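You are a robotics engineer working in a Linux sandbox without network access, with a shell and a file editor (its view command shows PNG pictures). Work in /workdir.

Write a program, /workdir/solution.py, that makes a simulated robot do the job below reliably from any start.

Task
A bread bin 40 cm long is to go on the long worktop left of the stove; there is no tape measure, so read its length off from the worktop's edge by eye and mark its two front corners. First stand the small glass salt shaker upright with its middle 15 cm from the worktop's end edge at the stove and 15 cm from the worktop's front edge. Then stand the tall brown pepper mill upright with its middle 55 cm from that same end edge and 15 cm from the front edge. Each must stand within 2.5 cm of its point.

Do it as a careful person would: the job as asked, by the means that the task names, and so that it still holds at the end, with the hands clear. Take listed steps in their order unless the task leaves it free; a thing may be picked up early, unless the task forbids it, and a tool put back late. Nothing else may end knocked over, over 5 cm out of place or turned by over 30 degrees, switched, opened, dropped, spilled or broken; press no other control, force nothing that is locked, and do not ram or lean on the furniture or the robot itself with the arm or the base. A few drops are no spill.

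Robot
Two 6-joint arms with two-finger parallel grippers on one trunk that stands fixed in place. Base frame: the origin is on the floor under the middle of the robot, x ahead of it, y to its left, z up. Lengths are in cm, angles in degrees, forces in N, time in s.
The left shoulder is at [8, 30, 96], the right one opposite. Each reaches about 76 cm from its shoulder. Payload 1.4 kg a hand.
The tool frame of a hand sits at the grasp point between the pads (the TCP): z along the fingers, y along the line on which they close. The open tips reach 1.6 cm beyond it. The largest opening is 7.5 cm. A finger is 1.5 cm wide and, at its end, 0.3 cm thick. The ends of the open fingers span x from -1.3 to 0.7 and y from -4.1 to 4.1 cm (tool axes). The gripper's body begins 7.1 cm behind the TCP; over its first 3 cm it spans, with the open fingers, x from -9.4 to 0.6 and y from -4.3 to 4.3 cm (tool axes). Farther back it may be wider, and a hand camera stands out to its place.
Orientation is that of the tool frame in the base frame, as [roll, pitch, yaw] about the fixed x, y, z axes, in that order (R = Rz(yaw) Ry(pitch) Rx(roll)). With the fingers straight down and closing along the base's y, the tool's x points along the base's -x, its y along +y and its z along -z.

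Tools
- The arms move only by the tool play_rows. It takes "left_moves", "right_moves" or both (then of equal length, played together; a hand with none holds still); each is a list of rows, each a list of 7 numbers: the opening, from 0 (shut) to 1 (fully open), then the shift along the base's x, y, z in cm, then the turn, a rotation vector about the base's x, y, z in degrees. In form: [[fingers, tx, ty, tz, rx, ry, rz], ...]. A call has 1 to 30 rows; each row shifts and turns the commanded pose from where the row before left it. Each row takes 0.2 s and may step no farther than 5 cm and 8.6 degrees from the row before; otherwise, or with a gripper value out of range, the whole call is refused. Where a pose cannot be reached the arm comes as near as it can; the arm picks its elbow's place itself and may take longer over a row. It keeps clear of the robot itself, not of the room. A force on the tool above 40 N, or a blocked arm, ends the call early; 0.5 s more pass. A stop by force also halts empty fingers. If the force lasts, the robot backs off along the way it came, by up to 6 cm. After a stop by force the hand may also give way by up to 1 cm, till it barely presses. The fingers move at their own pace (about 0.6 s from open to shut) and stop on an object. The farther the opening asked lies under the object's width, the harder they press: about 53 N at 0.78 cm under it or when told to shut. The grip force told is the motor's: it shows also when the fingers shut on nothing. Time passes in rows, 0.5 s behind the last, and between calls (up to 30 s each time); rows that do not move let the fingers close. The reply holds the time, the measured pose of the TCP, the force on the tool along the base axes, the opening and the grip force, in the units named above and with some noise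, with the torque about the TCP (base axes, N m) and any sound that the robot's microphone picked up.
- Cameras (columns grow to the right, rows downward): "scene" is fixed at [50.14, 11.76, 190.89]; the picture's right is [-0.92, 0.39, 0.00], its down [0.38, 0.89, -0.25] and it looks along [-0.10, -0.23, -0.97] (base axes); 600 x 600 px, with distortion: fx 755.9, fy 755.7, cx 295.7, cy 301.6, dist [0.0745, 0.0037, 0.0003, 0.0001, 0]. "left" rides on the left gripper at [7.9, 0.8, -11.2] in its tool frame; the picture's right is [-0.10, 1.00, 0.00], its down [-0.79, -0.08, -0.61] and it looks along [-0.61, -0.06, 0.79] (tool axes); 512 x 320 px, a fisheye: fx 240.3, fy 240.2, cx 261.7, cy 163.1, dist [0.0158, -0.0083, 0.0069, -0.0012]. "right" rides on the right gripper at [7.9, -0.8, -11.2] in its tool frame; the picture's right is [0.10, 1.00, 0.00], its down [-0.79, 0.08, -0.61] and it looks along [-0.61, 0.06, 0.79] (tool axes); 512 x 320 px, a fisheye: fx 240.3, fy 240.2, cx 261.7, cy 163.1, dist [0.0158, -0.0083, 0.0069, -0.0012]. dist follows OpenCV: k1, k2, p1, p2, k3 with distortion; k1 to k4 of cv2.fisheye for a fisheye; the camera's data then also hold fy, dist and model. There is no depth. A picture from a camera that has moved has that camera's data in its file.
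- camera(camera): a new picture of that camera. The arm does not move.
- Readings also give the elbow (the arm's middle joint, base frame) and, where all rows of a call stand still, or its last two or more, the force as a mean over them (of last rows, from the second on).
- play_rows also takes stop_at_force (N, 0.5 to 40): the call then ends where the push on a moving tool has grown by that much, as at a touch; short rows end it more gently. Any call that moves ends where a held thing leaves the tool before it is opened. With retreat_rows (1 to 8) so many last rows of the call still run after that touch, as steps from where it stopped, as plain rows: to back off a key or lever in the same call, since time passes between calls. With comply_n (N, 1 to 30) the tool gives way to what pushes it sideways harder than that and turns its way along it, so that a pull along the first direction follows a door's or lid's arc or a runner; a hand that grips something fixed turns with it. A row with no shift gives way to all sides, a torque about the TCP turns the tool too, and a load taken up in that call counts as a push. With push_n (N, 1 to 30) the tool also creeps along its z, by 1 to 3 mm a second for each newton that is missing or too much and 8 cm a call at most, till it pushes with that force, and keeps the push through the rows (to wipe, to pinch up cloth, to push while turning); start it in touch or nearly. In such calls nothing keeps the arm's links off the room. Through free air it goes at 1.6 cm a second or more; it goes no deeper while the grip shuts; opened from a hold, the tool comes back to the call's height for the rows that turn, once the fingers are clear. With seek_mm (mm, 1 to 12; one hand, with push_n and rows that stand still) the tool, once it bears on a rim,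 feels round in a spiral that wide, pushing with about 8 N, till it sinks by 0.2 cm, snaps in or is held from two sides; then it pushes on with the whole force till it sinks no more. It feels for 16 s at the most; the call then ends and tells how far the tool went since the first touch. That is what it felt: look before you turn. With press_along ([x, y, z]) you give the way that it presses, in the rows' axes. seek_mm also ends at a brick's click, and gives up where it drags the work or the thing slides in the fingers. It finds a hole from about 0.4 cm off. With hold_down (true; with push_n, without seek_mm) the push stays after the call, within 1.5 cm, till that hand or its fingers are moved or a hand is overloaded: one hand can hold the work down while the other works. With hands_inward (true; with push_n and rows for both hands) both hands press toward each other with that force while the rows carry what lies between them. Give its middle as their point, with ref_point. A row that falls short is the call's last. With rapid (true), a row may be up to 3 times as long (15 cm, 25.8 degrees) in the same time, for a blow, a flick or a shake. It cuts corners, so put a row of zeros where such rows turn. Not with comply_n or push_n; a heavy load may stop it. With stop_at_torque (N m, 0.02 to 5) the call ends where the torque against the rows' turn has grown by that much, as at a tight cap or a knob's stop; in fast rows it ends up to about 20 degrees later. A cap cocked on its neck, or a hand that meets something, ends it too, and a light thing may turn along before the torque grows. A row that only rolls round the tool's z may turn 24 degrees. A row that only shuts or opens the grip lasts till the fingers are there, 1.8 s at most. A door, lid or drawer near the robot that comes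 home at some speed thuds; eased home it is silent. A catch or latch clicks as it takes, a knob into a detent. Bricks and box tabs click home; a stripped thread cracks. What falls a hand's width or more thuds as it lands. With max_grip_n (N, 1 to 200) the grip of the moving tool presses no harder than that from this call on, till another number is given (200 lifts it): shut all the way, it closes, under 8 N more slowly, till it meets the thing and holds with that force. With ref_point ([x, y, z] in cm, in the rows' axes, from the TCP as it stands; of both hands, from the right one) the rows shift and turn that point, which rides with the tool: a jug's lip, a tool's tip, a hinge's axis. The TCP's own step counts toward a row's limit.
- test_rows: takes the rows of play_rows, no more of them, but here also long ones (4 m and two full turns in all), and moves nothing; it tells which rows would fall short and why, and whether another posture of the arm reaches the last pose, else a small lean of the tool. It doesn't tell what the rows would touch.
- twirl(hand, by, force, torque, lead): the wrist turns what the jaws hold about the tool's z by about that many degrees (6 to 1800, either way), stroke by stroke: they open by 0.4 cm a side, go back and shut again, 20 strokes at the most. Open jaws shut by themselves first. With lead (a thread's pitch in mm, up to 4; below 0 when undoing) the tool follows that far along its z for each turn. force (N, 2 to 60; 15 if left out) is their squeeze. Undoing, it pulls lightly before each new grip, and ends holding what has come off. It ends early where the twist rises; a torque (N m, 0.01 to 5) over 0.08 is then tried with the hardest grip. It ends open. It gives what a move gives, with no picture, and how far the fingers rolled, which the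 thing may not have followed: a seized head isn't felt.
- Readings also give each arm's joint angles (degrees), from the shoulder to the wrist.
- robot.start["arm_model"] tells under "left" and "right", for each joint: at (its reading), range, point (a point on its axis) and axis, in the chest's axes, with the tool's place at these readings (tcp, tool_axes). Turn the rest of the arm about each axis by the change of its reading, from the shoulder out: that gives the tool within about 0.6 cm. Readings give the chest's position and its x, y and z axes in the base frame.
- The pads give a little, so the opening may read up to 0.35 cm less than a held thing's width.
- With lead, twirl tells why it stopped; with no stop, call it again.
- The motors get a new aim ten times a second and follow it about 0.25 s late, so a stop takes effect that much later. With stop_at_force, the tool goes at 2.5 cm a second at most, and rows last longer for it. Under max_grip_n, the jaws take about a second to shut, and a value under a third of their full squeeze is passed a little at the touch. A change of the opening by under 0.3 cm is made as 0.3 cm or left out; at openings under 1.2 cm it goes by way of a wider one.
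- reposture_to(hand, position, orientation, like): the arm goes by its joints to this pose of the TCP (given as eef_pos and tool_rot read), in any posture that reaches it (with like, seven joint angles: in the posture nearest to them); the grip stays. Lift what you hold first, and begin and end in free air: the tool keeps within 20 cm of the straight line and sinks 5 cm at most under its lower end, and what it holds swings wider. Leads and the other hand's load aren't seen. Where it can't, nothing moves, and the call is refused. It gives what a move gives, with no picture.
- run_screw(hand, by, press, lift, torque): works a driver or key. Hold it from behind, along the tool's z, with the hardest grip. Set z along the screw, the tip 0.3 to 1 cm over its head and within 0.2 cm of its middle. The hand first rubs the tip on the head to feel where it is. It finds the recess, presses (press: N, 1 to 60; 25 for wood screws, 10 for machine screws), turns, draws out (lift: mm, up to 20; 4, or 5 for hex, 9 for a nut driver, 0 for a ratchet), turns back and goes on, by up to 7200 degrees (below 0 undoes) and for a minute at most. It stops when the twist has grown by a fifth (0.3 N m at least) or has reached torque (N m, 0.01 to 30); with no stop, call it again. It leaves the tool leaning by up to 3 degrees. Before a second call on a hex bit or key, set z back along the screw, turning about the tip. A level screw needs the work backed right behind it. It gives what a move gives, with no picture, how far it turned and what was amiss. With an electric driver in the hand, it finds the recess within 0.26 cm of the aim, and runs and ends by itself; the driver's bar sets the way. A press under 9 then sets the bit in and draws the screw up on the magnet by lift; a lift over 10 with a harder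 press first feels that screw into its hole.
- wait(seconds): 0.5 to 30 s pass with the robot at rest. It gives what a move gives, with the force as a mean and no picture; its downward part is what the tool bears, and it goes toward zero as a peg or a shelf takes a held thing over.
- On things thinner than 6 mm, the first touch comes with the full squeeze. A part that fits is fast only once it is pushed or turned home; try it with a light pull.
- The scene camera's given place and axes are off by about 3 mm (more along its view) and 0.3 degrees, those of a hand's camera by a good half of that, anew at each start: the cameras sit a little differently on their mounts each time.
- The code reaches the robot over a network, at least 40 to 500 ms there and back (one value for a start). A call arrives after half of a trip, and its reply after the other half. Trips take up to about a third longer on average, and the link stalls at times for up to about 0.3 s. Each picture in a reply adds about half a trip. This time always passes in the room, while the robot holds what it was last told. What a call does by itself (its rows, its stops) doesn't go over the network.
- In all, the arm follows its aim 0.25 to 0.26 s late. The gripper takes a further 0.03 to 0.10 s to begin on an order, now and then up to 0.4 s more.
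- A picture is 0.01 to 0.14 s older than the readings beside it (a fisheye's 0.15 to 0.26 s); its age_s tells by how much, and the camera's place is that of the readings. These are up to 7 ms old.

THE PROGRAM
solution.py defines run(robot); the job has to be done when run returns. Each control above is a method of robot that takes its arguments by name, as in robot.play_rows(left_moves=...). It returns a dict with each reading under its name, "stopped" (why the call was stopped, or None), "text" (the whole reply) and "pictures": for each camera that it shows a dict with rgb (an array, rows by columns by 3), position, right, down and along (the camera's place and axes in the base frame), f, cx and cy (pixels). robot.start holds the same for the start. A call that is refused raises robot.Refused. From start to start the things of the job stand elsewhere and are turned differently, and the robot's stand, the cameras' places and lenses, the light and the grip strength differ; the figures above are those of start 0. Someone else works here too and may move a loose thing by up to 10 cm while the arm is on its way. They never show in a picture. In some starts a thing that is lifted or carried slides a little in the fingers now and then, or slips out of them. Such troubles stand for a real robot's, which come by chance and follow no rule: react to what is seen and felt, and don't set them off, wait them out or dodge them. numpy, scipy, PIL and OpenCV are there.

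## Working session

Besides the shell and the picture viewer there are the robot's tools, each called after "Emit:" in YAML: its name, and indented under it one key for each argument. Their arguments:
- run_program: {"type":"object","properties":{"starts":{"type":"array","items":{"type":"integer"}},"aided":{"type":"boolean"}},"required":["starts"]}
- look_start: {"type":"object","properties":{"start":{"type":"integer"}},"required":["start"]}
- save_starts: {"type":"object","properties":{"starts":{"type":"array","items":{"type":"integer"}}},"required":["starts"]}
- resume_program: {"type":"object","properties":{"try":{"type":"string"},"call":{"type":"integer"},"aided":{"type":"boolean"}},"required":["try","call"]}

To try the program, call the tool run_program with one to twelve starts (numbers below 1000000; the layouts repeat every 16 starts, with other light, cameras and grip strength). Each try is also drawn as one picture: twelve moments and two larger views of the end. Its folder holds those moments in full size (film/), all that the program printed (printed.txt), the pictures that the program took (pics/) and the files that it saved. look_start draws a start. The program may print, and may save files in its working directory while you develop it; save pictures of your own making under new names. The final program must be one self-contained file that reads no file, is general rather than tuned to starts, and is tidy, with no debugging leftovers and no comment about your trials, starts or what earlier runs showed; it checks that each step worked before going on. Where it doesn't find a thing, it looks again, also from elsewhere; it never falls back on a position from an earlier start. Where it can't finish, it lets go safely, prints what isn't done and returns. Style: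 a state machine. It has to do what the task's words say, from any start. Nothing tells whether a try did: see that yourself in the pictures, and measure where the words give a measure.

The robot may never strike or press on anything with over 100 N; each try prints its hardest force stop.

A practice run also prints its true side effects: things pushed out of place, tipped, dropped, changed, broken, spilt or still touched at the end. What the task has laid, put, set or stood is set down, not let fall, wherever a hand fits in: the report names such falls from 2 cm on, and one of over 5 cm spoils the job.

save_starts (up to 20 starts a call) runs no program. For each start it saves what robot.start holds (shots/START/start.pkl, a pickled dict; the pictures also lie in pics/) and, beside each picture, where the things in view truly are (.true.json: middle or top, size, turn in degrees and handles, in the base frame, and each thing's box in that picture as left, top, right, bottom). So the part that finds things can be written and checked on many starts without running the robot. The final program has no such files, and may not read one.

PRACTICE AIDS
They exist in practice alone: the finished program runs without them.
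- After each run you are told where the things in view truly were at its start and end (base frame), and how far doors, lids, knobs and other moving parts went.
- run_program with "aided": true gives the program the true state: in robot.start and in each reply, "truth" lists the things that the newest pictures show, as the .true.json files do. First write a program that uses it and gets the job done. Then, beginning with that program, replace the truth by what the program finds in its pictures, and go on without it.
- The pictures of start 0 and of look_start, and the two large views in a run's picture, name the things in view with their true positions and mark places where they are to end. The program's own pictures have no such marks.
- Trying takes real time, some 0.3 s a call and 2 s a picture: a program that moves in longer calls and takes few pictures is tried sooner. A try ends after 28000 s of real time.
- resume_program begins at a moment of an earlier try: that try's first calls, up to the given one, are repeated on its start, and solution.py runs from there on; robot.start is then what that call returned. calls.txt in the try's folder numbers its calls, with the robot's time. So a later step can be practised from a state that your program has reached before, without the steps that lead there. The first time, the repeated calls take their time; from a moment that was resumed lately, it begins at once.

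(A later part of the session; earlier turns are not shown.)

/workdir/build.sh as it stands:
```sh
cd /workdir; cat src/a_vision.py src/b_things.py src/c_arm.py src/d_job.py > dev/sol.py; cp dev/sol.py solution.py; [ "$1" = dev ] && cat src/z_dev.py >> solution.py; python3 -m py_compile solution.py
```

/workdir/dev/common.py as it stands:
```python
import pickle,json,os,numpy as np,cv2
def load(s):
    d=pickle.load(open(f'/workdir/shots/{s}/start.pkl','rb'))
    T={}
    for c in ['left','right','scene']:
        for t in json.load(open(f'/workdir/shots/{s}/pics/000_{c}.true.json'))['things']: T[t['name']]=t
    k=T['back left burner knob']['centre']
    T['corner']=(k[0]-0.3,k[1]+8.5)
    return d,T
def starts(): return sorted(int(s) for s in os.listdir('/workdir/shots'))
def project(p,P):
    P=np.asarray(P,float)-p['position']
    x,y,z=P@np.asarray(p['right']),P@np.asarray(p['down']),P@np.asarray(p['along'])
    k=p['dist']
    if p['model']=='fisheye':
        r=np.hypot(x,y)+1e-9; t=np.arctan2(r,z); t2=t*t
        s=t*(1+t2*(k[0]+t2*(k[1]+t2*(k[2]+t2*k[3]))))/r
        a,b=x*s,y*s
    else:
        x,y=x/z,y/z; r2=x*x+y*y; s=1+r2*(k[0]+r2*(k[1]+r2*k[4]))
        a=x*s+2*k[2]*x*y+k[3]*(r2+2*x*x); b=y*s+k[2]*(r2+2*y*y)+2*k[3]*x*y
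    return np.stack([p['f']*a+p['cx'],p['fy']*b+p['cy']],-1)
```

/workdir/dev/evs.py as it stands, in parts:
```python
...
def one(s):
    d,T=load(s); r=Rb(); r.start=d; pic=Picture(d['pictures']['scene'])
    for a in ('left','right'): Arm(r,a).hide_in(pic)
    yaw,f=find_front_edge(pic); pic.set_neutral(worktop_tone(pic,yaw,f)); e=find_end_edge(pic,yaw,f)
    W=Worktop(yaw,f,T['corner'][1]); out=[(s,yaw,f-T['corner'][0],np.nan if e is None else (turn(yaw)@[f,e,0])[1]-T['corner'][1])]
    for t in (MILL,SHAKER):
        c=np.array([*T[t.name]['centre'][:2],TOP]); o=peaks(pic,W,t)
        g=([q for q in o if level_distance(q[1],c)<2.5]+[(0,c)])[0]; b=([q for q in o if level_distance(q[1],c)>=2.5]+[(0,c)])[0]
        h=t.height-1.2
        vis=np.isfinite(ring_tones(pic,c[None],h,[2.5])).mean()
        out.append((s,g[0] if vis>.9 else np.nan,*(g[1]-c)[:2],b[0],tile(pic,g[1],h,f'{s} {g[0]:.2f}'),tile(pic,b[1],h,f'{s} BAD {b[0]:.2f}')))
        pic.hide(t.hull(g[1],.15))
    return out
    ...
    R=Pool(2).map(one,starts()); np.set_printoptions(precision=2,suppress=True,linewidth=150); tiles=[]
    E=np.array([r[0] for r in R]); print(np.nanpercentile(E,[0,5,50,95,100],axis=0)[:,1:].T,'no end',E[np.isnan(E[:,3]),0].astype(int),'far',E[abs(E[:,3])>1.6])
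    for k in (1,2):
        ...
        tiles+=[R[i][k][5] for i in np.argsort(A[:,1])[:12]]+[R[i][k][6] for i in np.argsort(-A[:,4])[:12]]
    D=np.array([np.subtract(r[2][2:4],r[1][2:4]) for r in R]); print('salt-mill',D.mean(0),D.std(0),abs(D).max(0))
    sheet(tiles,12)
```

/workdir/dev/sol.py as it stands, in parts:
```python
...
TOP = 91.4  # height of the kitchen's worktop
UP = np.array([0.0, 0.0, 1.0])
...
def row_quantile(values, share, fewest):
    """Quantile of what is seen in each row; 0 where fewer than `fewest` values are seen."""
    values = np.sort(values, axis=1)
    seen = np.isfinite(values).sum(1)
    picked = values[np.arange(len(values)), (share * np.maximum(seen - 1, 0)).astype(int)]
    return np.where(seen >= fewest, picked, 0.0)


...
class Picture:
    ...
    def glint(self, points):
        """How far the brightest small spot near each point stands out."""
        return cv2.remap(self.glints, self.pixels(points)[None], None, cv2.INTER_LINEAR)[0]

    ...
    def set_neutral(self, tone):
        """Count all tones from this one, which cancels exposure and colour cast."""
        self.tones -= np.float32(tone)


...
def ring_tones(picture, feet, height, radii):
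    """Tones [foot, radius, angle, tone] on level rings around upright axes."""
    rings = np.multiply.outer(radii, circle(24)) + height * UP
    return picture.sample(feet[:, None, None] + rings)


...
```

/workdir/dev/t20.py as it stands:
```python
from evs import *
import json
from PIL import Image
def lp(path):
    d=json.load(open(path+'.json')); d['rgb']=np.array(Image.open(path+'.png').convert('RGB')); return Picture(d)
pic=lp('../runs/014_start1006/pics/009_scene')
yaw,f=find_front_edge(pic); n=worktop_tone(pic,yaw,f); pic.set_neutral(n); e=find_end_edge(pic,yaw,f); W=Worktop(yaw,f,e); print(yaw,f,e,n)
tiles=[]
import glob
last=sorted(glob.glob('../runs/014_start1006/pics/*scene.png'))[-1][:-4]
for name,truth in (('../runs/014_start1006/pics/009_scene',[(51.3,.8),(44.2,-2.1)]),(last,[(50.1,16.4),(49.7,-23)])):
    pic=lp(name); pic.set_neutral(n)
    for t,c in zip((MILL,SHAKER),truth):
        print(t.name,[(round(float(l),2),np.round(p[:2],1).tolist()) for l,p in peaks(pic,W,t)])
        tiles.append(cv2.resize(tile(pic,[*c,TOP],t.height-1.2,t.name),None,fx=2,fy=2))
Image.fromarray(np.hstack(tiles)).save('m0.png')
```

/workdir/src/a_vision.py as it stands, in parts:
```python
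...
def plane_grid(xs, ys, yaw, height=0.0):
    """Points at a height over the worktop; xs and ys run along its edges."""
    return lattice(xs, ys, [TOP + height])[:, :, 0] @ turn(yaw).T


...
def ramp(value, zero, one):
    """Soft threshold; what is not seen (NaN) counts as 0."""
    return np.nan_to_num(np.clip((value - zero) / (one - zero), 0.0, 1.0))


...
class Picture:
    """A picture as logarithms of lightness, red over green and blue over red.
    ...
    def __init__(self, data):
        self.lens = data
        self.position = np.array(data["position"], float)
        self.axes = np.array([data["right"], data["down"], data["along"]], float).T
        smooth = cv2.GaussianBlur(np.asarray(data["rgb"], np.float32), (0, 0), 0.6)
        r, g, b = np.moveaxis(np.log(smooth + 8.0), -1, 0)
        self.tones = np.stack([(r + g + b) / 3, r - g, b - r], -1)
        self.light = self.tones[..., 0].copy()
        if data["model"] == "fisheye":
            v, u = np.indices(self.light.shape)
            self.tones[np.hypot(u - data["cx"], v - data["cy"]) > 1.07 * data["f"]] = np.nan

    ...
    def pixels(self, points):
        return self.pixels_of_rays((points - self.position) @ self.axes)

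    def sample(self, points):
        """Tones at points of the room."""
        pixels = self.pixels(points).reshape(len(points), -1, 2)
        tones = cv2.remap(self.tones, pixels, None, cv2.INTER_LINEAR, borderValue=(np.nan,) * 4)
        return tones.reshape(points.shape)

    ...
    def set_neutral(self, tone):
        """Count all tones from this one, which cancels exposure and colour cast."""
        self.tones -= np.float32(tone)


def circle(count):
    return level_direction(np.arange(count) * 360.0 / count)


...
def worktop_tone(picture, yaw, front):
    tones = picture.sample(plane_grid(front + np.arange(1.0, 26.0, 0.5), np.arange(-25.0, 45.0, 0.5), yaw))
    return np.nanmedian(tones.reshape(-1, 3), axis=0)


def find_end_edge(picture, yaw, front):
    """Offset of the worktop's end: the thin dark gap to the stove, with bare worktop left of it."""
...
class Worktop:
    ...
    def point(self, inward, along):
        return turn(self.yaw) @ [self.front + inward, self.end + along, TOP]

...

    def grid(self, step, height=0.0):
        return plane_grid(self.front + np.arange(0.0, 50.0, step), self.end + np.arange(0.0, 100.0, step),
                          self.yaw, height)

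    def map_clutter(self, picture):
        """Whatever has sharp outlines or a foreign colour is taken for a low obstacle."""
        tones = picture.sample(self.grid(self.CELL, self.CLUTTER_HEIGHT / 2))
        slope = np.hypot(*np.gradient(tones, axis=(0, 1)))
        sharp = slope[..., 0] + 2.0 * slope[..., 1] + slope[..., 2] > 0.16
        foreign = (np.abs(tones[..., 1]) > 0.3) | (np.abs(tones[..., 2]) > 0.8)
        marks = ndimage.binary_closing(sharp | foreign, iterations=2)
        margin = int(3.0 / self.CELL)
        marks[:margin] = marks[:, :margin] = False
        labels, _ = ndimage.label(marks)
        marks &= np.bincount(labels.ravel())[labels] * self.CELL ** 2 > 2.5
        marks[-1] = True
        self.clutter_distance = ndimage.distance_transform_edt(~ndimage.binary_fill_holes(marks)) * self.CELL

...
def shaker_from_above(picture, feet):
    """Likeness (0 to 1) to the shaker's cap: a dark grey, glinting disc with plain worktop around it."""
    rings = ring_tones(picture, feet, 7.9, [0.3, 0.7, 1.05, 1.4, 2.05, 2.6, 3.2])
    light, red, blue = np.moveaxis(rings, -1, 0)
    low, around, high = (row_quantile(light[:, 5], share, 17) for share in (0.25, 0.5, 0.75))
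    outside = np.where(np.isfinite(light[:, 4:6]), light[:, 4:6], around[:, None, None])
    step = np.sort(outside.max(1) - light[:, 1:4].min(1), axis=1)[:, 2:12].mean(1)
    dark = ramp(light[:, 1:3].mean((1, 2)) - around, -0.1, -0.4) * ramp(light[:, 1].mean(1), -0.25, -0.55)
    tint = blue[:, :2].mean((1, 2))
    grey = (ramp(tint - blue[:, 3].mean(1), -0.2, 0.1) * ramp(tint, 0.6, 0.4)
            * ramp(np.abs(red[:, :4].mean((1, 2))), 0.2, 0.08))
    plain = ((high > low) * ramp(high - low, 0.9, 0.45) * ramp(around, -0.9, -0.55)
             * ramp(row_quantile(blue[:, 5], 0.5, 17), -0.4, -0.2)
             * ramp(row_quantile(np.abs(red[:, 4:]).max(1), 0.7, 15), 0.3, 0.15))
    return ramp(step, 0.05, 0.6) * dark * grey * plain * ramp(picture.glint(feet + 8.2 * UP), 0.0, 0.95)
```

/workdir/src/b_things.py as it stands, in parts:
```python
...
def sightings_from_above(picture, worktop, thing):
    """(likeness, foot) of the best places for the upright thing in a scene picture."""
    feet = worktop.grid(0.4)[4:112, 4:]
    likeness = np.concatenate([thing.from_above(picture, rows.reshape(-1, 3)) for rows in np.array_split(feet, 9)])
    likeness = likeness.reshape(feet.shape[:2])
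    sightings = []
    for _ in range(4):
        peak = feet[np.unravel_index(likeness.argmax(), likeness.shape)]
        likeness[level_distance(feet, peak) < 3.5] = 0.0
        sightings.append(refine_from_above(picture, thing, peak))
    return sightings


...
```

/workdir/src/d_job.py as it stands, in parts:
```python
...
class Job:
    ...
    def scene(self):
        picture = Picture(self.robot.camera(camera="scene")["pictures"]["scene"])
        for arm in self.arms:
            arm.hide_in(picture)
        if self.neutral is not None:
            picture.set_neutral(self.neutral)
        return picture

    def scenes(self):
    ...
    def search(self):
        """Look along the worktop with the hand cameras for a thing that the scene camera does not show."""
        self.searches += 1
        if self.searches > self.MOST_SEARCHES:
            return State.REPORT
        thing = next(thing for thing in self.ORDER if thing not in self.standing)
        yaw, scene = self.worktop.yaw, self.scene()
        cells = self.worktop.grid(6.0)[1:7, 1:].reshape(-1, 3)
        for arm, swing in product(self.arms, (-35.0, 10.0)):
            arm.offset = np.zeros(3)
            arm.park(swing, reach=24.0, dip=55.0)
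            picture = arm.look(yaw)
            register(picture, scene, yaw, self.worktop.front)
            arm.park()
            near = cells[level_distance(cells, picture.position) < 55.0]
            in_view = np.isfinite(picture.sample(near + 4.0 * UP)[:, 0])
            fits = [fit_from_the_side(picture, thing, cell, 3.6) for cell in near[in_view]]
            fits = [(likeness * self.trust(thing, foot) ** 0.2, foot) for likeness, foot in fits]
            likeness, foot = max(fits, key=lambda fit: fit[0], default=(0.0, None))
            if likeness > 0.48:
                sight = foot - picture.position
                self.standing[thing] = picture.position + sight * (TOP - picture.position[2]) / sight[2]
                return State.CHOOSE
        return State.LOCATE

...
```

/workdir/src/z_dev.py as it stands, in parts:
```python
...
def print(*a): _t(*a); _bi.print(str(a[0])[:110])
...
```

View /workdir/dev/m0.png

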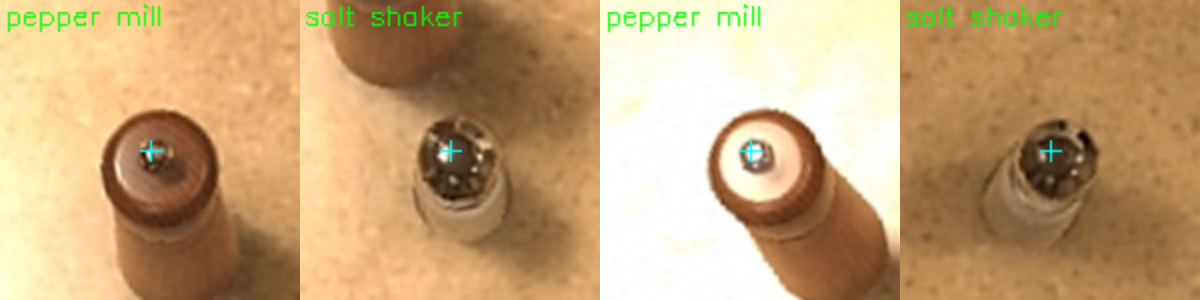

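```bash
cd /workdir/dev && cat >> t20.py <<'E'
def factors(picture, feet):
    rings = ring_tones(picture, feet, 7.9, [0.3, 0.7, 1.05, 1.4, 2.05, 2.6, 3.2])
    light, red, blue = np.moveaxis(rings, -1, 0)
    low, around, high = (row_quantile(light[:, 5], share, 17) for share in (0.25, 0.5, 0.75))
    outside = np.where(np.isfinite(light[:, 4:6]), light[:, 4:6], around[:, None, None])
    step = np.sort(outside.max(1) - light[:, 1:4].min(1), axis=1)[:, 2:12].mean(1)
    tint = blue[:, :2].mean((1, 2))
    return dict(step=step,d1=light[:, 1:3].mean((1, 2)) - around,d2=light[:, 1].mean(1),t1=tint - blue[:, 3].mean(1),tint=tint,red=red[:, :4].mean((1, 2)),hl=high-low,around=around,ab=row_quantile(blue[:, 5], 0.5, 17),ar=row_quantile(np.abs(red[:, 4:]).max(1), 0.7, 15),aredm=row_quantile(red[:,5],.5,17),gl=picture.glint(feet + 8.2 * UP))
for name,c in (('../runs/014_start1006/pics/009_scene',(43.9,-2.3)),(last,(49.4,-23.2))):
    pic=lp(name); pic.set_neutral(n)
    print({k:round(float(v[0]),2) for k,v in factors(pic,np.array([[*c,TOP]])).items()})
rgb=pic.lens['rgb']; print((rgb[...,0]>=254).mean())
E
python3 t20.py | tail -3
```

```text
{'step': 0.57, 'd1': -0.49, 'd2': -1.14, 't1': 0.25, 'tint': -0.15, 'red': 0.2, 'hl': 0.55, 'around': -0.61, 'ab': -0.28, 'ar': 0.24, 'aredm': 0.19, 'gl': 1.3}
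{'step': 0.75, 'd1': -0.6, 'd2': -1.31, 't1': 0.16, 'tint': -0.31, 'red': 0.23, 'hl': 0.14, 'around': -0.61, 'ab': -0.35, 'ar': 0.23, 'aredm': 0.22, 'gl': 1.06}
0.17051944444444445
```

Emit:
save_starts:
  starts: [1006,2000,2001,2002,2003,2004,2005,2006,2007,2008,2009,2010,2011,2012,2013,2014,2015,2016,2017,2018]

```text
shots/1006: start.pkl, pics/000_scene.true.json, pics/000_right.true.json, pics/000_left.true.json
shots/2000: start.pkl, pics/000_scene.true.json, pics/000_right.true.json, pics/000_left.true.json
shots/2001: start.pkl, pics/000_scene.true.json, pics/000_right.true.json, pics/000_left.true.json
shots/2002: start.pkl, pics/000_scene.true.json, pics/000_right.true.json, pics/000_left.true.json
shots/2003: start.pkl, pics/000_scene.true.json, pics/000_right.true.json, pics/000_left.true.json
shots/2004: start.pkl, pics/000_scene.true.json, pics/000_right.true.json, pics/000_left.true.json
shots/2005: start.pkl, pics/000_scene.true.json, pics/000_right.true.json, pics/000_left.true.json
shots/2006: start.pkl, pics/000_scene.true.json, pics/000_right.true.json, pics/000_left.true.json
shots/2007: start.pkl, pics/000_scene.true.json, pics/000_right.true.json, pics/000_left.true.json
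shots/2008: start.pkl, pics/000_scene.true.json, pics/000_right.true.json, pics/000_left.true.json
shots/2009: start.pkl, pics/000_scene.true.json, pics/000_right.true.json, pics/000_left.true.json
shots/2010: start.pkl, pics/000_scene.true.json, pics/000_right.true.json, pics/000_left.true.json
shots/2011: start.pkl, pics/000_scene.true.json, pics/000_right.true.json, pics/000_left.true.json
shots/2012: start.pkl, pics/000_scene.true.json, pics/000_right.true.json, pics/000_left.true.json
shots/2013: start.pkl, pics/000_scene.true.json, pics/000_right.true.json, pics/000_left.true.json
shots/2014: start.pkl, pics/000_scene.true.json, pics/000_right.true.json, pics/000_left.true.json
shots/2015: start.pkl, pics/000_scene.true.json, pics/000_right.true.json, pics/000_left.true.json
shots/2016: start.pkl, pics/000_scene.true.json, pics/000_right.true.json, pics/000_left.true.json
shots/2017: start.pkl, pics/000_scene.true.json, pics/000_right.true.json, pics/000_left.true.json
shots/2018: start.pkl, pics/000_scene.true.json, pics/000_right.true.json, pics/000_left.true.json
```

Emit:
save_starts:
  starts: [2019,2020,2021,2022,2023,2024,2025,2026,2027,2028,2029,2030,2031,2032,2033,2034,2035,2036,2037,2038]

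```text
shots/2019: start.pkl, pics/000_scene.true.json, pics/000_right.true.json, pics/000_left.true.json
shots/2020: start.pkl, pics/000_scene.true.json, pics/000_right.true.json, pics/000_left.true.json
shots/2021: start.pkl, pics/000_scene.true.json, pics/000_right.true.json, pics/000_left.true.json
shots/2022: start.pkl, pics/000_scene.true.json, pics/000_right.true.json, pics/000_left.true.json
shots/2023: start.pkl, pics/000_scene.true.json, pics/000_right.true.json, pics/000_left.true.json
shots/2024: start.pkl, pics/000_scene.true.json, pics/000_right.true.json, pics/000_left.true.json
shots/2025: start.pkl, pics/000_scene.true.json, pics/000_right.true.json, pics/000_left.true.json
shots/2026: start.pkl, pics/000_scene.true.json, pics/000_right.true.json, pics/000_left.true.json
shots/2027: start.pkl, pics/000_scene.true.json, pics/000_right.true.json, pics/000_left.true.json
shots/2028: start.pkl, pics/000_scene.true.json, pics/000_right.true.json, pics/000_left.true.json
shots/2029: start.pkl, pics/000_scene.true.json, pics/000_right.true.json, pics/000_left.true.json
shots/2030: start.pkl, pics/000_scene.true.json, pics/000_right.true.json, pics/000_left.true.json
shots/2031: start.pkl, pics/000_scene.true.json, pics/000_right.true.json, pics/000_left.true.json
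shots/2032: start.pkl, pics/000_scene.true.json, pics/000_right.true.json, pics/000_left.true.json
shots/2033: start.pkl, pics/000_scene.true.json, pics/000_right.true.json, pics/000_left.true.json
shots/2034: start.pkl, pics/000_scene.true.json, pics/000_right.true.json, pics/000_left.true.json
shots/2035: start.pkl, pics/000_scene.true.json, pics/000_right.true.json, pics/000_left.true.json
shots/2036: start.pkl, pics/000_scene.true.json, pics/000_right.true.json, pics/000_left.true.json
shots/2037: start.pkl, pics/000_scene.true.json, pics/000_right.true.json, pics/000_left.true.json
shots/2038: start.pkl, pics/000_scene.true.json, pics/000_right.true.json, pics/000_left.true.json
```

Emit:
save_starts:
  starts: [2039,2040,2041,2042,2043,2044,2045,2046,2047,2048,2049,2050,2051,2052,2053,2054,2055,2056,2057,2058]

```text
shots/2039: start.pkl, pics/000_scene.true.json, pics/000_right.true.json, pics/000_left.true.json
shots/2040: start.pkl, pics/000_scene.true.json, pics/000_right.true.json, pics/000_left.true.json
shots/2041: start.pkl, pics/000_scene.true.json, pics/000_right.true.json, pics/000_left.true.json
shots/2042: start.pkl, pics/000_scene.true.json, pics/000_right.true.json, pics/000_left.true.json
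shots/2043: start.pkl, pics/000_scene.true.json, pics/000_right.true.json, pics/000_left.true.json
shots/2044: start.pkl, pics/000_scene.true.json, pics/000_right.true.json, pics/000_left.true.json
shots/2045: start.pkl, pics/000_scene.true.json, pics/000_right.true.json, pics/000_left.true.json
shots/2046: start.pkl, pics/000_scene.true.json, pics/000_right.true.json, pics/000_left.true.json
shots/2047: start.pkl, pics/000_scene.true.json, pics/000_right.true.json, pics/000_left.true.json
shots/2048: start.pkl, pics/000_scene.true.json, pics/000_right.true.json, pics/000_left.true.json
shots/2049: start.pkl, pics/000_scene.true.json, pics/000_right.true.json, pics/000_left.true.json
shots/2050: start.pkl, pics/000_scene.true.json, pics/000_right.true.json, pics/000_left.true.json
shots/2051: start.pkl, pics/000_scene.true.json, pics/000_right.true.json, pics/000_left.true.json
shots/2052: start.pkl, pics/000_scene.true.json, pics/000_right.true.json, pics/000_left.true.json
shots/2053: start.pkl, pics/000_scene.true.json, pics/000_right.true.json, pics/000_left.true.json
shots/2054: start.pkl, pics/000_scene.true.json, pics/000_right.true.json, pics/000_left.true.json
shots/2055: start.pkl, pics/000_scene.true.json, pics/000_right.true.json, pics/000_left.true.json
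shots/2056: start.pkl, pics/000_scene.true.json, pics/000_right.true.json, pics/000_left.true.json
shots/2057: start.pkl, pics/000_scene.true.json, pics/000_right.true.json, pics/000_left.true.json
shots/2058: start.pkl, pics/000_scene.true.json, pics/000_right.true.json, pics/000_left.true.json
```

Emit:
save_starts:
  starts: [2059,2060,2061,2062,2063,2064,2065,2066,2067,2068,2069,2070,2071,2072,2073,2074,2075,2076,2077,2078]

```text
shots/2059: start.pkl, pics/000_scene.true.json, pics/000_right.true.json, pics/000_left.true.json
shots/2060: start.pkl, pics/000_scene.true.json, pics/000_right.true.json, pics/000_left.true.json
shots/2061: start.pkl, pics/000_scene.true.json, pics/000_right.true.json, pics/000_left.true.json
shots/2062: start.pkl, pics/000_scene.true.json, pics/000_right.true.json, pics/000_left.true.json
shots/2063: start.pkl, pics/000_scene.true.json, pics/000_right.true.json, pics/000_left.true.json
shots/2064: start.pkl, pics/000_scene.true.json, pics/000_right.true.json, pics/000_left.true.json
shots/2065: start.pkl, pics/000_scene.true.json, pics/000_right.true.json, pics/000_left.true.json
shots/2066: start.pkl, pics/000_scene.true.json, pics/000_right.true.json, pics/000_left.true.json
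shots/2067: start.pkl, pics/000_scene.true.json, pics/000_right.true.json, pics/000_left.true.json
shots/2068: start.pkl, pics/000_scene.true.json, pics/000_right.true.json, pics/000_left.true.json
shots/2069: start.pkl, pics/000_scene.true.json, pics/000_right.true.json, pics/000_left.true.json
shots/2070: start.pkl, pics/000_scene.true.json, pics/000_right.true.json, pics/000_left.true.json
shots/2071: start.pkl, pics/000_scene.true.json, pics/000_right.true.json, pics/000_left.true.json
shots/2072: start.pkl, pics/000_scene.true.json, pics/000_right.true.json, pics/000_left.true.json
shots/2073: start.pkl, pics/000_scene.true.json, pics/000_right.true.json, pics/000_left.true.json
shots/2074: start.pkl, pics/000_scene.true.json, pics/000_right.true.json, pics/000_left.true.json
shots/2075: start.pkl, pics/000_scene.true.json, pics/000_right.true.json, pics/000_left.true.json
shots/2076: start.pkl, pics/000_scene.true.json, pics/000_right.true.json, pics/000_left.true.json
shots/2077: start.pkl, pics/000_scene.true.json, pics/000_right.true.json, pics/000_left.true.json
shots/2078: start.pkl, pics/000_scene.true.json, pics/000_right.true.json, pics/000_left.true.json
```

```bash
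cd /workdir/dev && time python3 evs.py
```

```text
[[-0.95 -0.35  0.    0.3   0.85]
 [-1.1  -0.6   0.    0.8   1.2 ]
 [-1.5  -0.79 -0.07  0.71  1.15]] no end [   1    8   11   16   25   27   28   29   30   32   40   44   45   52   65   69   76   77   78 2000 2005 2024 2029 2036 2045 2046 2047 2051 2053
 2056 2059 2062 2076 2077 2078] far []
[[ 0.66  0.84  0.96  1.    1.    1.    1.  ]
 [-1.04 -0.69 -0.45  0.02  0.56  0.9   1.12]
 [-1.27 -0.83 -0.43  0.    0.55  0.91  1.2 ]
 [ 0.03  0.03  0.08  0.24  0.43  0.56  0.66]] hidden [  21. 2037. 2069.]
[[ 0.53  0.79  0.94  1.    1.    1.    1.  ]
 [-1.26 -0.88 -0.7  -0.26  0.32  0.71  0.95]
 [-0.93 -0.71 -0.43  0.19  0.69  1.02  1.36]
 [ 0.    0.    0.    0.22  0.43  0.75  1.  ]] hidden [  46. 2030. 2078.]
salt-mill [-0.26  0.16] [0.2  0.19] [0.98 0.72]
real	2m6.909s
user	3m30.169s
sys	0m18.383s
```

View /workdir/dev/m0.png

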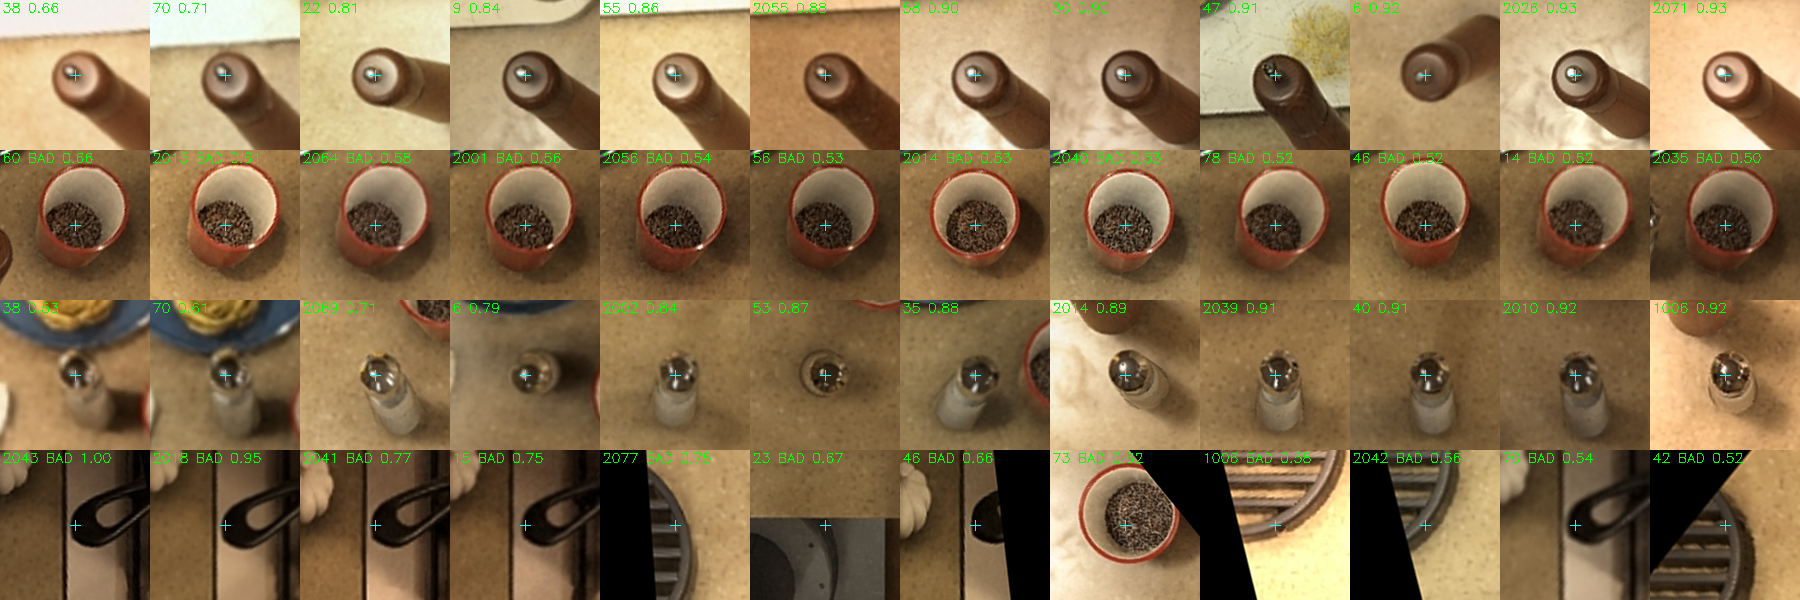

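```bash
cd /workdir && python3 - <<'E'
def rep(a,b):
    global s
    assert s.count(a)==1,(a,s.count(a))
    s=s.replace(a,b)
p='src/a_vision.py'; s=open(p).read()
rep('''        self.light = self.tones[..., 0].copy()
''','''        self.light = self.tones[..., 0].copy()
        self.glare = smooth.max(-1) > 248.0
''')
rep('''        self.tones -= np.float32(tone)
''','''        self.tones -= np.float32(tone)

    def mute_glare(self):
        """Overexposed pixels have lost their colour; take it for the neutral one."""
        self.tones[self.glare, 1:] *= 0.0
''')
rep('''    tones = picture.sample(plane_grid(front + np.arange(1.0, 26.0, 0.5), np.arange(-25.0, 45.0, 0.5), yaw))
    return np.nanmedian(tones.reshape(-1, 3), axis=0)
''','''    """The worktop's usual tone, where it is not overexposed."""
    points = plane_grid(front + np.arange(1.0, 26.0, 0.5), np.arange(-25.0, 45.0, 0.5), yaw)
    glare = cv2.remap(picture.glare.astype(np.uint8), picture.pixels(points), None, cv2.INTER_NEAREST)
    return np.nanmedian(picture.sample(points)[glare == 0], axis=0)
''')
open(p,'w').write(s)
p='src/b_things.py'; s=open(p).read()
rep('''    feet = worktop.grid(0.4)[4:112, 4:]
''','''    feet = worktop.point(*np.meshgrid(np.arange(1.6, 45.0, 0.4), np.arange(4.0, 86.0, 0.4), indexing="ij"))
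''') if False else None
rep("worktop.grid(0.4)[4:112, 4:]","worktop.grid(np.arange(1.6, 45.0, 0.4), np.arange(4.0, 86.0, 0.4))")
open(p,'w').write(s)
p='src/a_vision.py'; s=open(p).read()
rep('''    def grid(self, step, height=0.0):
        return plane_grid(self.front + np.arange(0.0, 50.0, step), self.end + np.arange(0.0, 100.0, step),
                          self.yaw, height)
''','''    def grid(self, inward, along, height=0.0):
        return plane_grid(self.front + inward, self.end + along, self.yaw, height)
''')
rep('''        tones = picture.sample(self.grid(self.CELL, self.CLUTTER_HEIGHT / 2))
''','''        cells = self.grid(np.arange(0.0, 50.0, self.CELL), np.arange(0.0, 100.0, self.CELL), self.CLUTTER_HEIGHT / 2)
        tones = picture.sample(cells)
''')
open(p,'w').write(s)
p='src/d_job.py'; s=open(p).read()
rep("self.worktop.grid(6.0)[1:7, 1:].reshape(-1, 3)","self.worktop.grid(np.arange(6.0, 40.0, 6.0), np.arange(6.0, 90.0, 6.0)).reshape(-1, 3)")
rep('''            picture.set_neutral(self.neutral)
''','''            picture.set_neutral(self.neutral)
            picture.mute_glare()
''')
open(p,'w').write(s)
p='dev/evs.py'; s=open(p).read()
rep("worktop.grid(0.4)[4:112, 4:]","worktop.grid(np.arange(1.6, 45.0, 0.4), np.arange(4.0, 86.0, 0.4))")
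rep("pic=Picture(d['pictures']['scene'])","sc=d['pictures']['scene']; G=float(sys.argv[1]) if len(sys.argv)>1 else 1.; sc['rgb']=np.clip(sc['rgb']*G,0,255).astype(np.uint8); pic=Picture(sc)")
rep("e=find_end_edge(pic,yaw,f)","e=find_end_edge(pic,yaw,f); pic.mute_glare()")
rep("    D=np.array","        print('least margin',[(int(A[i,0]),round(A[i,1],2),round(A[i,4],2)) for i in np.argsort(A[:,1]-A[:,4])[:5]])\n    D=np.array")
rep("'no end',E[np.isnan(E[:,3]),0].astype(int)","'no end',np.isnan(E[:,3]).sum()")
open(p,'w').write(s)
p='dev/t20.py'; s=open(p).read()
s=s.replace("pic=lp(name); pic.set_neutral(n)","pic=lp(name); pic.set_neutral(n); pic.mute_glare()")
open(p,'w').write(s)
E
sh build.sh; cp dev/clean_v1.py solution.py; cd dev; python3 t20.py | cut -c1-200; python3 evs.py | sed 's/np.float64//g'; python3 evs.py 1.3 | sed 's/np.float64//g'
```

```text
0.0 34.70000000000021 -38.25000000000236 [ 4.9785676   0.27752882 -0.70870453]
pepper mill [(1.0, [50.9, 0.5]), (0.09, [73.2, -3.5]), (0.04, [79.1, -0.2]), (0.04, [62.4, -13.7]), (0.02, [64.8, -11.0])]
salt shaker [(0.88, [43.7, -2.1]), (0.57, [76.7, -3.0]), (0.33, [63.2, 47.8]), (0.32, [65.1, -11.1]), (0.15, [76.3, 47.1])]
pepper mill [(0.86, [49.7, 16.0]), (0.09, [73.2, -3.5]), (0.05, [79.0, -0.1]), (0.04, [62.4, -13.7]), (0.03, [65.0, -11.0])]
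salt shaker [(1.0, [49.3, -23.3]), (1.0, [49.4, -23.3]), (1.0, [49.4, -23.2]), (0.54, [76.8, -3.1]), (0.31, [65.2, -11.1])]
{'step': 0.57, 'd1': -0.49, 'd2': -0.71, 't1': 0.25, 'tint': 0.17, 'red': -0.01, 'hl': 0.55, 'around': -0.17, 'ab': 0.05, 'ar': 0.05, 'aredm': -0.01, 'gl': 1.3}
{'step': 0.75, 'd1': -0.6, 'd2': -0.88, 't1': 0.16, 'tint': 0.02, 'red': 0.03, 'hl': 0.14, 'around': -0.17, 'ab': -0.03, 'ar': 0.03, 'aredm': 0.01, 'gl': 1.06}
0.17051944444444445
[[-0.95 -0.35  0.    0.3   0.85]
 [-1.1  -0.6   0.    0.8   1.2 ]
 [-1.5  -0.79 -0.07  0.71  1.15]] no end 35 far []
[[ 0.66  0.8   0.95  1.    1.    1.    1.  ]
 [-1.04 -0.69 -0.45  0.02  0.55  0.9   1.12]
 [-1.41 -0.88 -0.45 -0.    0.55  0.91  1.2 ]
 [ 0.03  0.03  0.08  0.23  0.43  0.55  0.66]] hidden [  21. 2037. 2069.]
least margin [(60, (1.0), (0.66)), (2013, (1.0), (0.59)), (2001, (1.0), (0.55)), (2064, (1.0), (0.55)), (2056, (1.0), (0.54))]
[[ 0.53  0.79  0.94  1.    1.    1.    1.  ]
 [-1.28 -0.88 -0.69 -0.26  0.32  0.71  0.95]
 [-0.93 -0.7  -0.43  0.19  0.72  1.02  1.36]
 [ 0.    0.    0.    0.23  0.43  0.62  0.75]] hidden [  46. 2030. 2078.]
least margin [(38, (0.53), (0.29)), (2077, (0.99), (0.75)), (23, (0.93), (0.67)), (2041, (1.0), (0.71)), (70, (0.61), (0.3))]
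salt-mill [-0.25  0.17] [0.21 0.21] [0.98 1.52]
[[-0.95 -0.3   0.    0.3   0.85]
 [-1.1  -0.6   0.    0.8   1.2 ]
 [-1.5  -0.8  -0.08  0.69  1.15]] no end 39 far []
[[ 0.51  0.69  0.88  1.    1.    1.    1.  ]
 [-1.06 -0.69 -0.45  0.02  0.55  0.89  1.1 ]
 [-1.34 -0.88 -0.45 -0.    0.54  0.89  1.2 ]
 [ 0.03  0.03  0.07  0.22  0.46  0.59  0.65]] hidden [  21. 2037. 2069.]
least margin [(38, (0.51), (0.19)), (60, (1.0), (0.65)), (2056, (1.0), (0.63)), (2013, (1.0), (0.61)), (56, (1.0), (0.59))]
[[ 0.55  0.65  0.9   1.    1.    1.    1.  ]
 [-1.27 -0.99 -0.77 -0.27  0.38  0.7   0.92]
 [-1.08 -0.75 -0.43  0.22  0.71  1.01  1.36]
 [ 0.    0.    0.    0.38  0.98  1.    1.  ]] hidden [  46. 2030. 2078.]
least margin [(2069, (0.64), (0.77)), (5, (0.87), (1.0)), (38, (0.55), (0.59)), (17, (0.71), (0.72)), (2075, (1.0), (1.0))]
salt-mill [-0.25  0.19] [0.22 0.23] [0.97 1.43]
```

View /workdir/dev/m0.png

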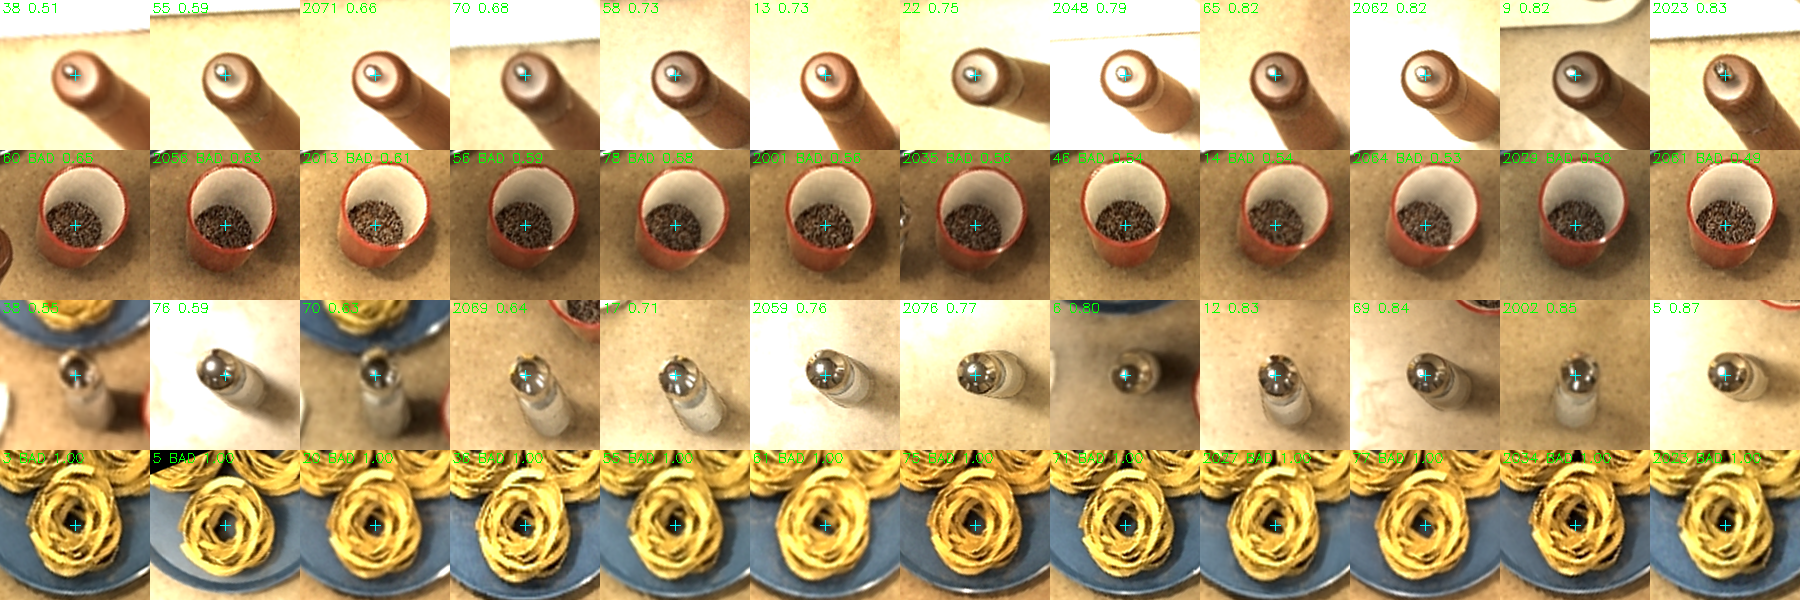

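```bash
cd /workdir && python3 - <<'E'
def rep(a,b):
    global s
    assert s.count(a)==1,(a,s.count(a))
    s=s.replace(a,b)
p='src/a_vision.py'; s=open(p).read()
rep('''
    def mute_glare(self):
        """Overexposed pixels have lost their colour; take it for the neutral one."""
        self.tones[self.glare, 1:] *= 0.0
''','')
open(p,'w').write(s)
p='src/d_job.py'; s=open(p).read()
rep('''            picture.mute_glare()
''','')
open(p,'w').write(s)
p='src/b_things.py'; s=open(p).read()
rep("ramp(row_quantile(np.abs(red[:, 4:]).max(1), 0.7, 15), 0.3, 0.15)","ramp(row_quantile(np.abs(red[:, 4:] + 0.07).max(1), 0.7, 15), 0.37, 0.22)")
open(p,'w').write(s)
for p in ('dev/evs.py','dev/t20.py'):
    s=open(p).read().replace('; pic.mute_glare()',''); open(p,'w').write(s)
E
sh build.sh; cp dev/clean_v1.py solution.py; cd dev; python3 t20.py | head -5 | cut -c1-200; python3 evs.py | sed 's/np.float64//g' | tail -n +4; python3 evs.py 1.3 | sed 's/np.float64//g' | tail -n +4
```

```text
0.0 34.70000000000021 -38.25000000000236 [ 4.9785676   0.27752882 -0.70870453]Traceback (most recent call last):
  File "<stdin>", line 17, in <module>
  File "<stdin>", line 3, in rep
AssertionError: ('ramp(row_quantile(np.abs(red[:, 4:]).max(1), 0.7, 15), 0.3, 0.15)', 0)
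Traceback (most recent call last):
  File "/workdir/dev/t20.py", line 12, in <module>
    pic=lp(name); pic.set_neutral(n); pic.mute_glare()
                                      ^^^^^^^^^^^^^^
AttributeError: 'Picture' object has no attribute 'mute_glare'
multiprocessing.pool.RemoteTraceback: 
"""
Traceback (most recent call last):
  File "/workdir/dev/evs.py", line 23, in one
    yaw,f=find_front_edge(pic); pic.set_neutral(worktop_tone(pic,yaw,f)); e=find_end_edge(pic,yaw,f); pic.mute_glare()
                                                                                                      ^^^^^^^^^^^^^^
AttributeError: 'Picture' object has no attribute 'mute_glare'
"""

The above exception was the direct cause of the following exception:

Traceback (most recent call last):
  File "/workdir/dev/evs.py", line 34, in <module>
    R=Pool(2).map(one,starts()); np.set_printoptions(precision=2,suppress=True,linewidth=150); tiles=[]
AttributeError: 'Picture' object has no attribute 'mute_glare'
multiprocessing.pool.RemoteTraceback: 
"""
Traceback (most recent call last):
  File "/workdir/dev/evs.py", line 23, in one
    yaw,f=find_front_edge(pic); pic.set_neutral(worktop_tone(pic,yaw,f)); e=find_end_edge(pic,yaw,f); pic.mute_glare()
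                                                                                                      ^^^^^^^^^^^^^^
AttributeError: 'Picture' object has no attribute 'mute_glare'
"""

The above exception was the direct cause of the following exception:

Traceback (most recent call last):
  File "/workdir/dev/evs.py", line 34, in <module>
    R=Pool(2).map(one,starts()); np.set_printoptions(precision=2,suppress=True,linewidth=150); tiles=[]
AttributeError: 'Picture' object has no attribute 'mute_glare'
```

```bash
cd /workdir && python3 - <<'E'
p='src/a_vision.py'; s=open(p).read()
a="ramp(row_quantile(np.abs(red[:, 4:]).max(1), 0.7, 15), 0.3, 0.15)"
assert s.count(a)==1
s=s.replace(a,"ramp(row_quantile(np.abs(red[:, 4:] + 0.07).max(1), 0.7, 15), 0.37, 0.22)")
open(p,'w').write(s)
for p in ('dev/evs.py','dev/t20.py'):
    s=open(p).read().replace('; pic.mute_glare()',''); open(p,'w').write(s)
E
sh build.sh; cp dev/clean_v1.py solution.py; cd dev; python3 t20.py 2>&1 | head -5 | cut -c1-200; python3 evs.py 2>&1 | sed 's/np.float64//g' | tail -n +4 | tail -12; python3 evs.py 1.3 2>&1 | sed 's/np.float64//g' | tail -n +4 | tail -12
```

```text
0.0 34.70000000000021 -38.25000000000236 [ 4.9785676   0.27752882 -0.70870453]
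pepper mill [(1.0, [50.9, 0.5]), (0.1, [73.2, -3.5]), (0.05, [79.1, -0.2]), (0.04, [62.4, -13.7]), (0.02, [64.8, -11.0])]
salt shaker [(0.88, [43.7, -2.1]), (0.45, [76.7, -3.0]), (0.32, [65.1, -11.1]), (0.2, [73.5, -4.4]), (0.15, [76.3, 47.1])]
pepper mill [(0.86, [49.7, 16.0]), (0.1, [73.2, -3.5]), (0.05, [79.0, -0.1]), (0.04, [62.4, -13.7]), (0.03, [64.9, -11.0])]
salt shaker [(1.0, [49.3, -23.3]), (1.0, [49.4, -23.3]), (1.0, [49.4, -23.2]), (0.39, [76.8, -3.0]), (0.31, [65.2, -11.1])]
[[ 0.66  0.8   0.95  1.    1.    1.    1.  ]
 [-1.04 -0.69 -0.45  0.02  0.55  0.9   1.12]
 [-1.41 -0.88 -0.45 -0.    0.55  0.91  1.2 ]
 [ 0.03  0.03  0.09  0.23  0.43  0.55  0.66]] hidden [  21. 2037. 2069.]
least margin [(60, (1.0), (0.66)), (2013, (1.0), (0.59)), (2001, (1.0), (0.55)), (2064, (1.0), (0.55)), (2056, (1.0), (0.54))]
[[ 0.53  0.79  0.94  1.    1.    1.    1.  ]
 [-1.28 -0.88 -0.69 -0.26  0.32  0.71  0.95]
 [-0.93 -0.7  -0.43  0.19  0.72  1.02  1.36]
 [ 0.    0.    0.    0.26  0.47  0.64  0.75]] hidden [  46. 2030. 2078.]
least margin [(38, (0.53), (0.29)), (2077, (0.99), (0.75)), (23, (0.93), (0.67)), (2041, (1.0), (0.71)), (70, (0.61), (0.3))]
salt-mill [-0.25  0.17] [0.21 0.21] [0.98 1.51]
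[[ 0.64  0.74  0.9   1.    1.    1.    1.  ]
 [-1.05 -0.69 -0.45  0.02  0.55  0.89  1.11]
 [-1.42 -0.88 -0.45  0.    0.55  0.9   1.2 ]
 [ 0.03  0.03  0.08  0.22  0.46  0.59  0.65]] hidden [  21. 2037. 2069.]
least margin [(60, (1.0), (0.65)), (2056, (1.0), (0.63)), (2013, (1.0), (0.61)), (56, (1.0), (0.59)), (78, (1.0), (0.58))]
[[ 0.52  0.63  0.89  1.    1.    1.    1.  ]
 [-1.25 -0.88 -0.68 -0.26  0.36  0.7   0.92]
 [-1.14 -0.78 -0.43  0.22  0.69  1.01  1.36]
 [ 0.    0.    0.    0.35  0.72  0.97  1.  ]] hidden [  46. 2030. 2078.]
least margin [(1006, (0.92), (0.95)), (36, (1.0), (1.0)), (61, (1.0), (1.0)), (74, (1.0), (0.98)), (77, (1.0), (0.97))]
salt-mill [-0.24  0.17] [0.21 0.25] [0.93 1.52]
```

```bash
cd /workdir && python3 - <<'E'
p='src/a_vision.py'; s=open(p).read()
a='''    return ramp(step, 0.05, 0.6) * dark * grey * plain * ramp(picture.glint(feet + 8.2 * UP), 0.0, 0.95)
'''
assert s.count(a)==1
s=s.replace(a,'''    smooth = ramp(row_quantile(np.abs(np.diff(light[:, 5:])).reshape(len(feet), -1), 0.4, 1), 0.16, 0.07)
    return ramp(step, 0.05, 0.6) * dark * grey * plain * smooth * ramp(picture.glint(feet + 8.2 * UP), 0.0, 0.95)
''')
open(p,'w').write(s)
p='dev/evs.py'; s=open(p).read()
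s=s.replace("abs(D).max(0))","abs(D).max(0),[(R[i][0][0],D[i].round(2)) for i in np.argsort(-np.linalg.norm(D-D.mean(0),axis=1))[:4]])")
open(p,'w').write(s)
E
sh build.sh; cp dev/clean_v1.py solution.py; cd dev; python3 t20.py 2>&1 | head -5 | grep salt | cut -c1-200; python3 evs.py 1.3 2>&1 | sed 's/np.float64//g' | tail -6; python3 evs.py 2>&1 | sed 's/np.float64//g' | tail -6
```

```text
salt shaker [(0.88, [43.7, -2.1]), (0.31, [65.1, -11.1]), (0.31, [79.6, 0.7]), (0.15, [74.3, -28.1]), (0.13, [76.3, 47.1])]
salt shaker [(1.0, [49.3, -23.3]), (1.0, [49.4, -23.3]), (1.0, [49.4, -23.2]), (0.31, [65.2, -11.1]), (0.29, [79.6, 0.7])]
[[ 0.52  0.63  0.89  1.    1.    1.    1.  ]
 [-1.25 -0.91 -0.72 -0.27  0.36  0.7   0.92]
 [-1.14 -0.78 -0.43  0.22  0.71  1.01  1.35]
 [ 0.    0.    0.    0.27  0.59  0.87  0.97]] hidden [  46. 2030. 2078.]
least margin [(1006, (0.92), (0.95)), (61, (1.0), (0.97)), (74, (1.0), (0.93)), (2023, (1.0), (0.87)), (36, (1.0), (0.86))]
salt-mill [-0.24  0.17] [0.22 0.24] [0.98 1.52] [(2069, array([0.83, 1.52])), (76, array([-0.51, -0.77])), (32, array([-0.39, -0.75])), (2063, array([-0.87, -0.24]))]
[[ 0.53  0.79  0.94  1.    1.    1.    1.  ]
 [-1.28 -0.9  -0.69 -0.26  0.32  0.71  0.95]
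 [-0.93 -0.7  -0.43  0.19  0.72  1.02  1.35]
 [ 0.    0.    0.    0.2   0.39  0.56  0.75]] hidden [  46. 2030. 2078.]
least margin [(2077, (0.99), (0.75)), (38, (0.53), (0.28)), (23, (0.93), (0.67)), (2041, (1.0), (0.71)), (70, (0.61), (0.3))]
salt-mill [-0.25  0.17] [0.21 0.22] [0.98 1.51] [(2069, array([0.69, 1.51])), (2063, array([-0.87, -0.24])), (46, array([-0.98,  0.24])), (21, array([-0.52,  0.72]))]
```

```bash
cd /workdir/dev && python3 - <<'E' 2>&1 | tail -5
import sys; sys.argv=['x','1.3']
from evs import *
from PIL import Image
T=[]
for s in (1006,61,74,2023,36,2069):
    r=one(s); T.append(r[2][6] if s!=2069 else r[1][5])
sys.argv=['x']
for s in (2077,23,2041,2063):
    r=one(s); T.append(r[2][6] if s!=2063 else r[2][5])
Image.fromarray(np.hstack(T)).save('m0.png')
E
```

```text
(no output)
```

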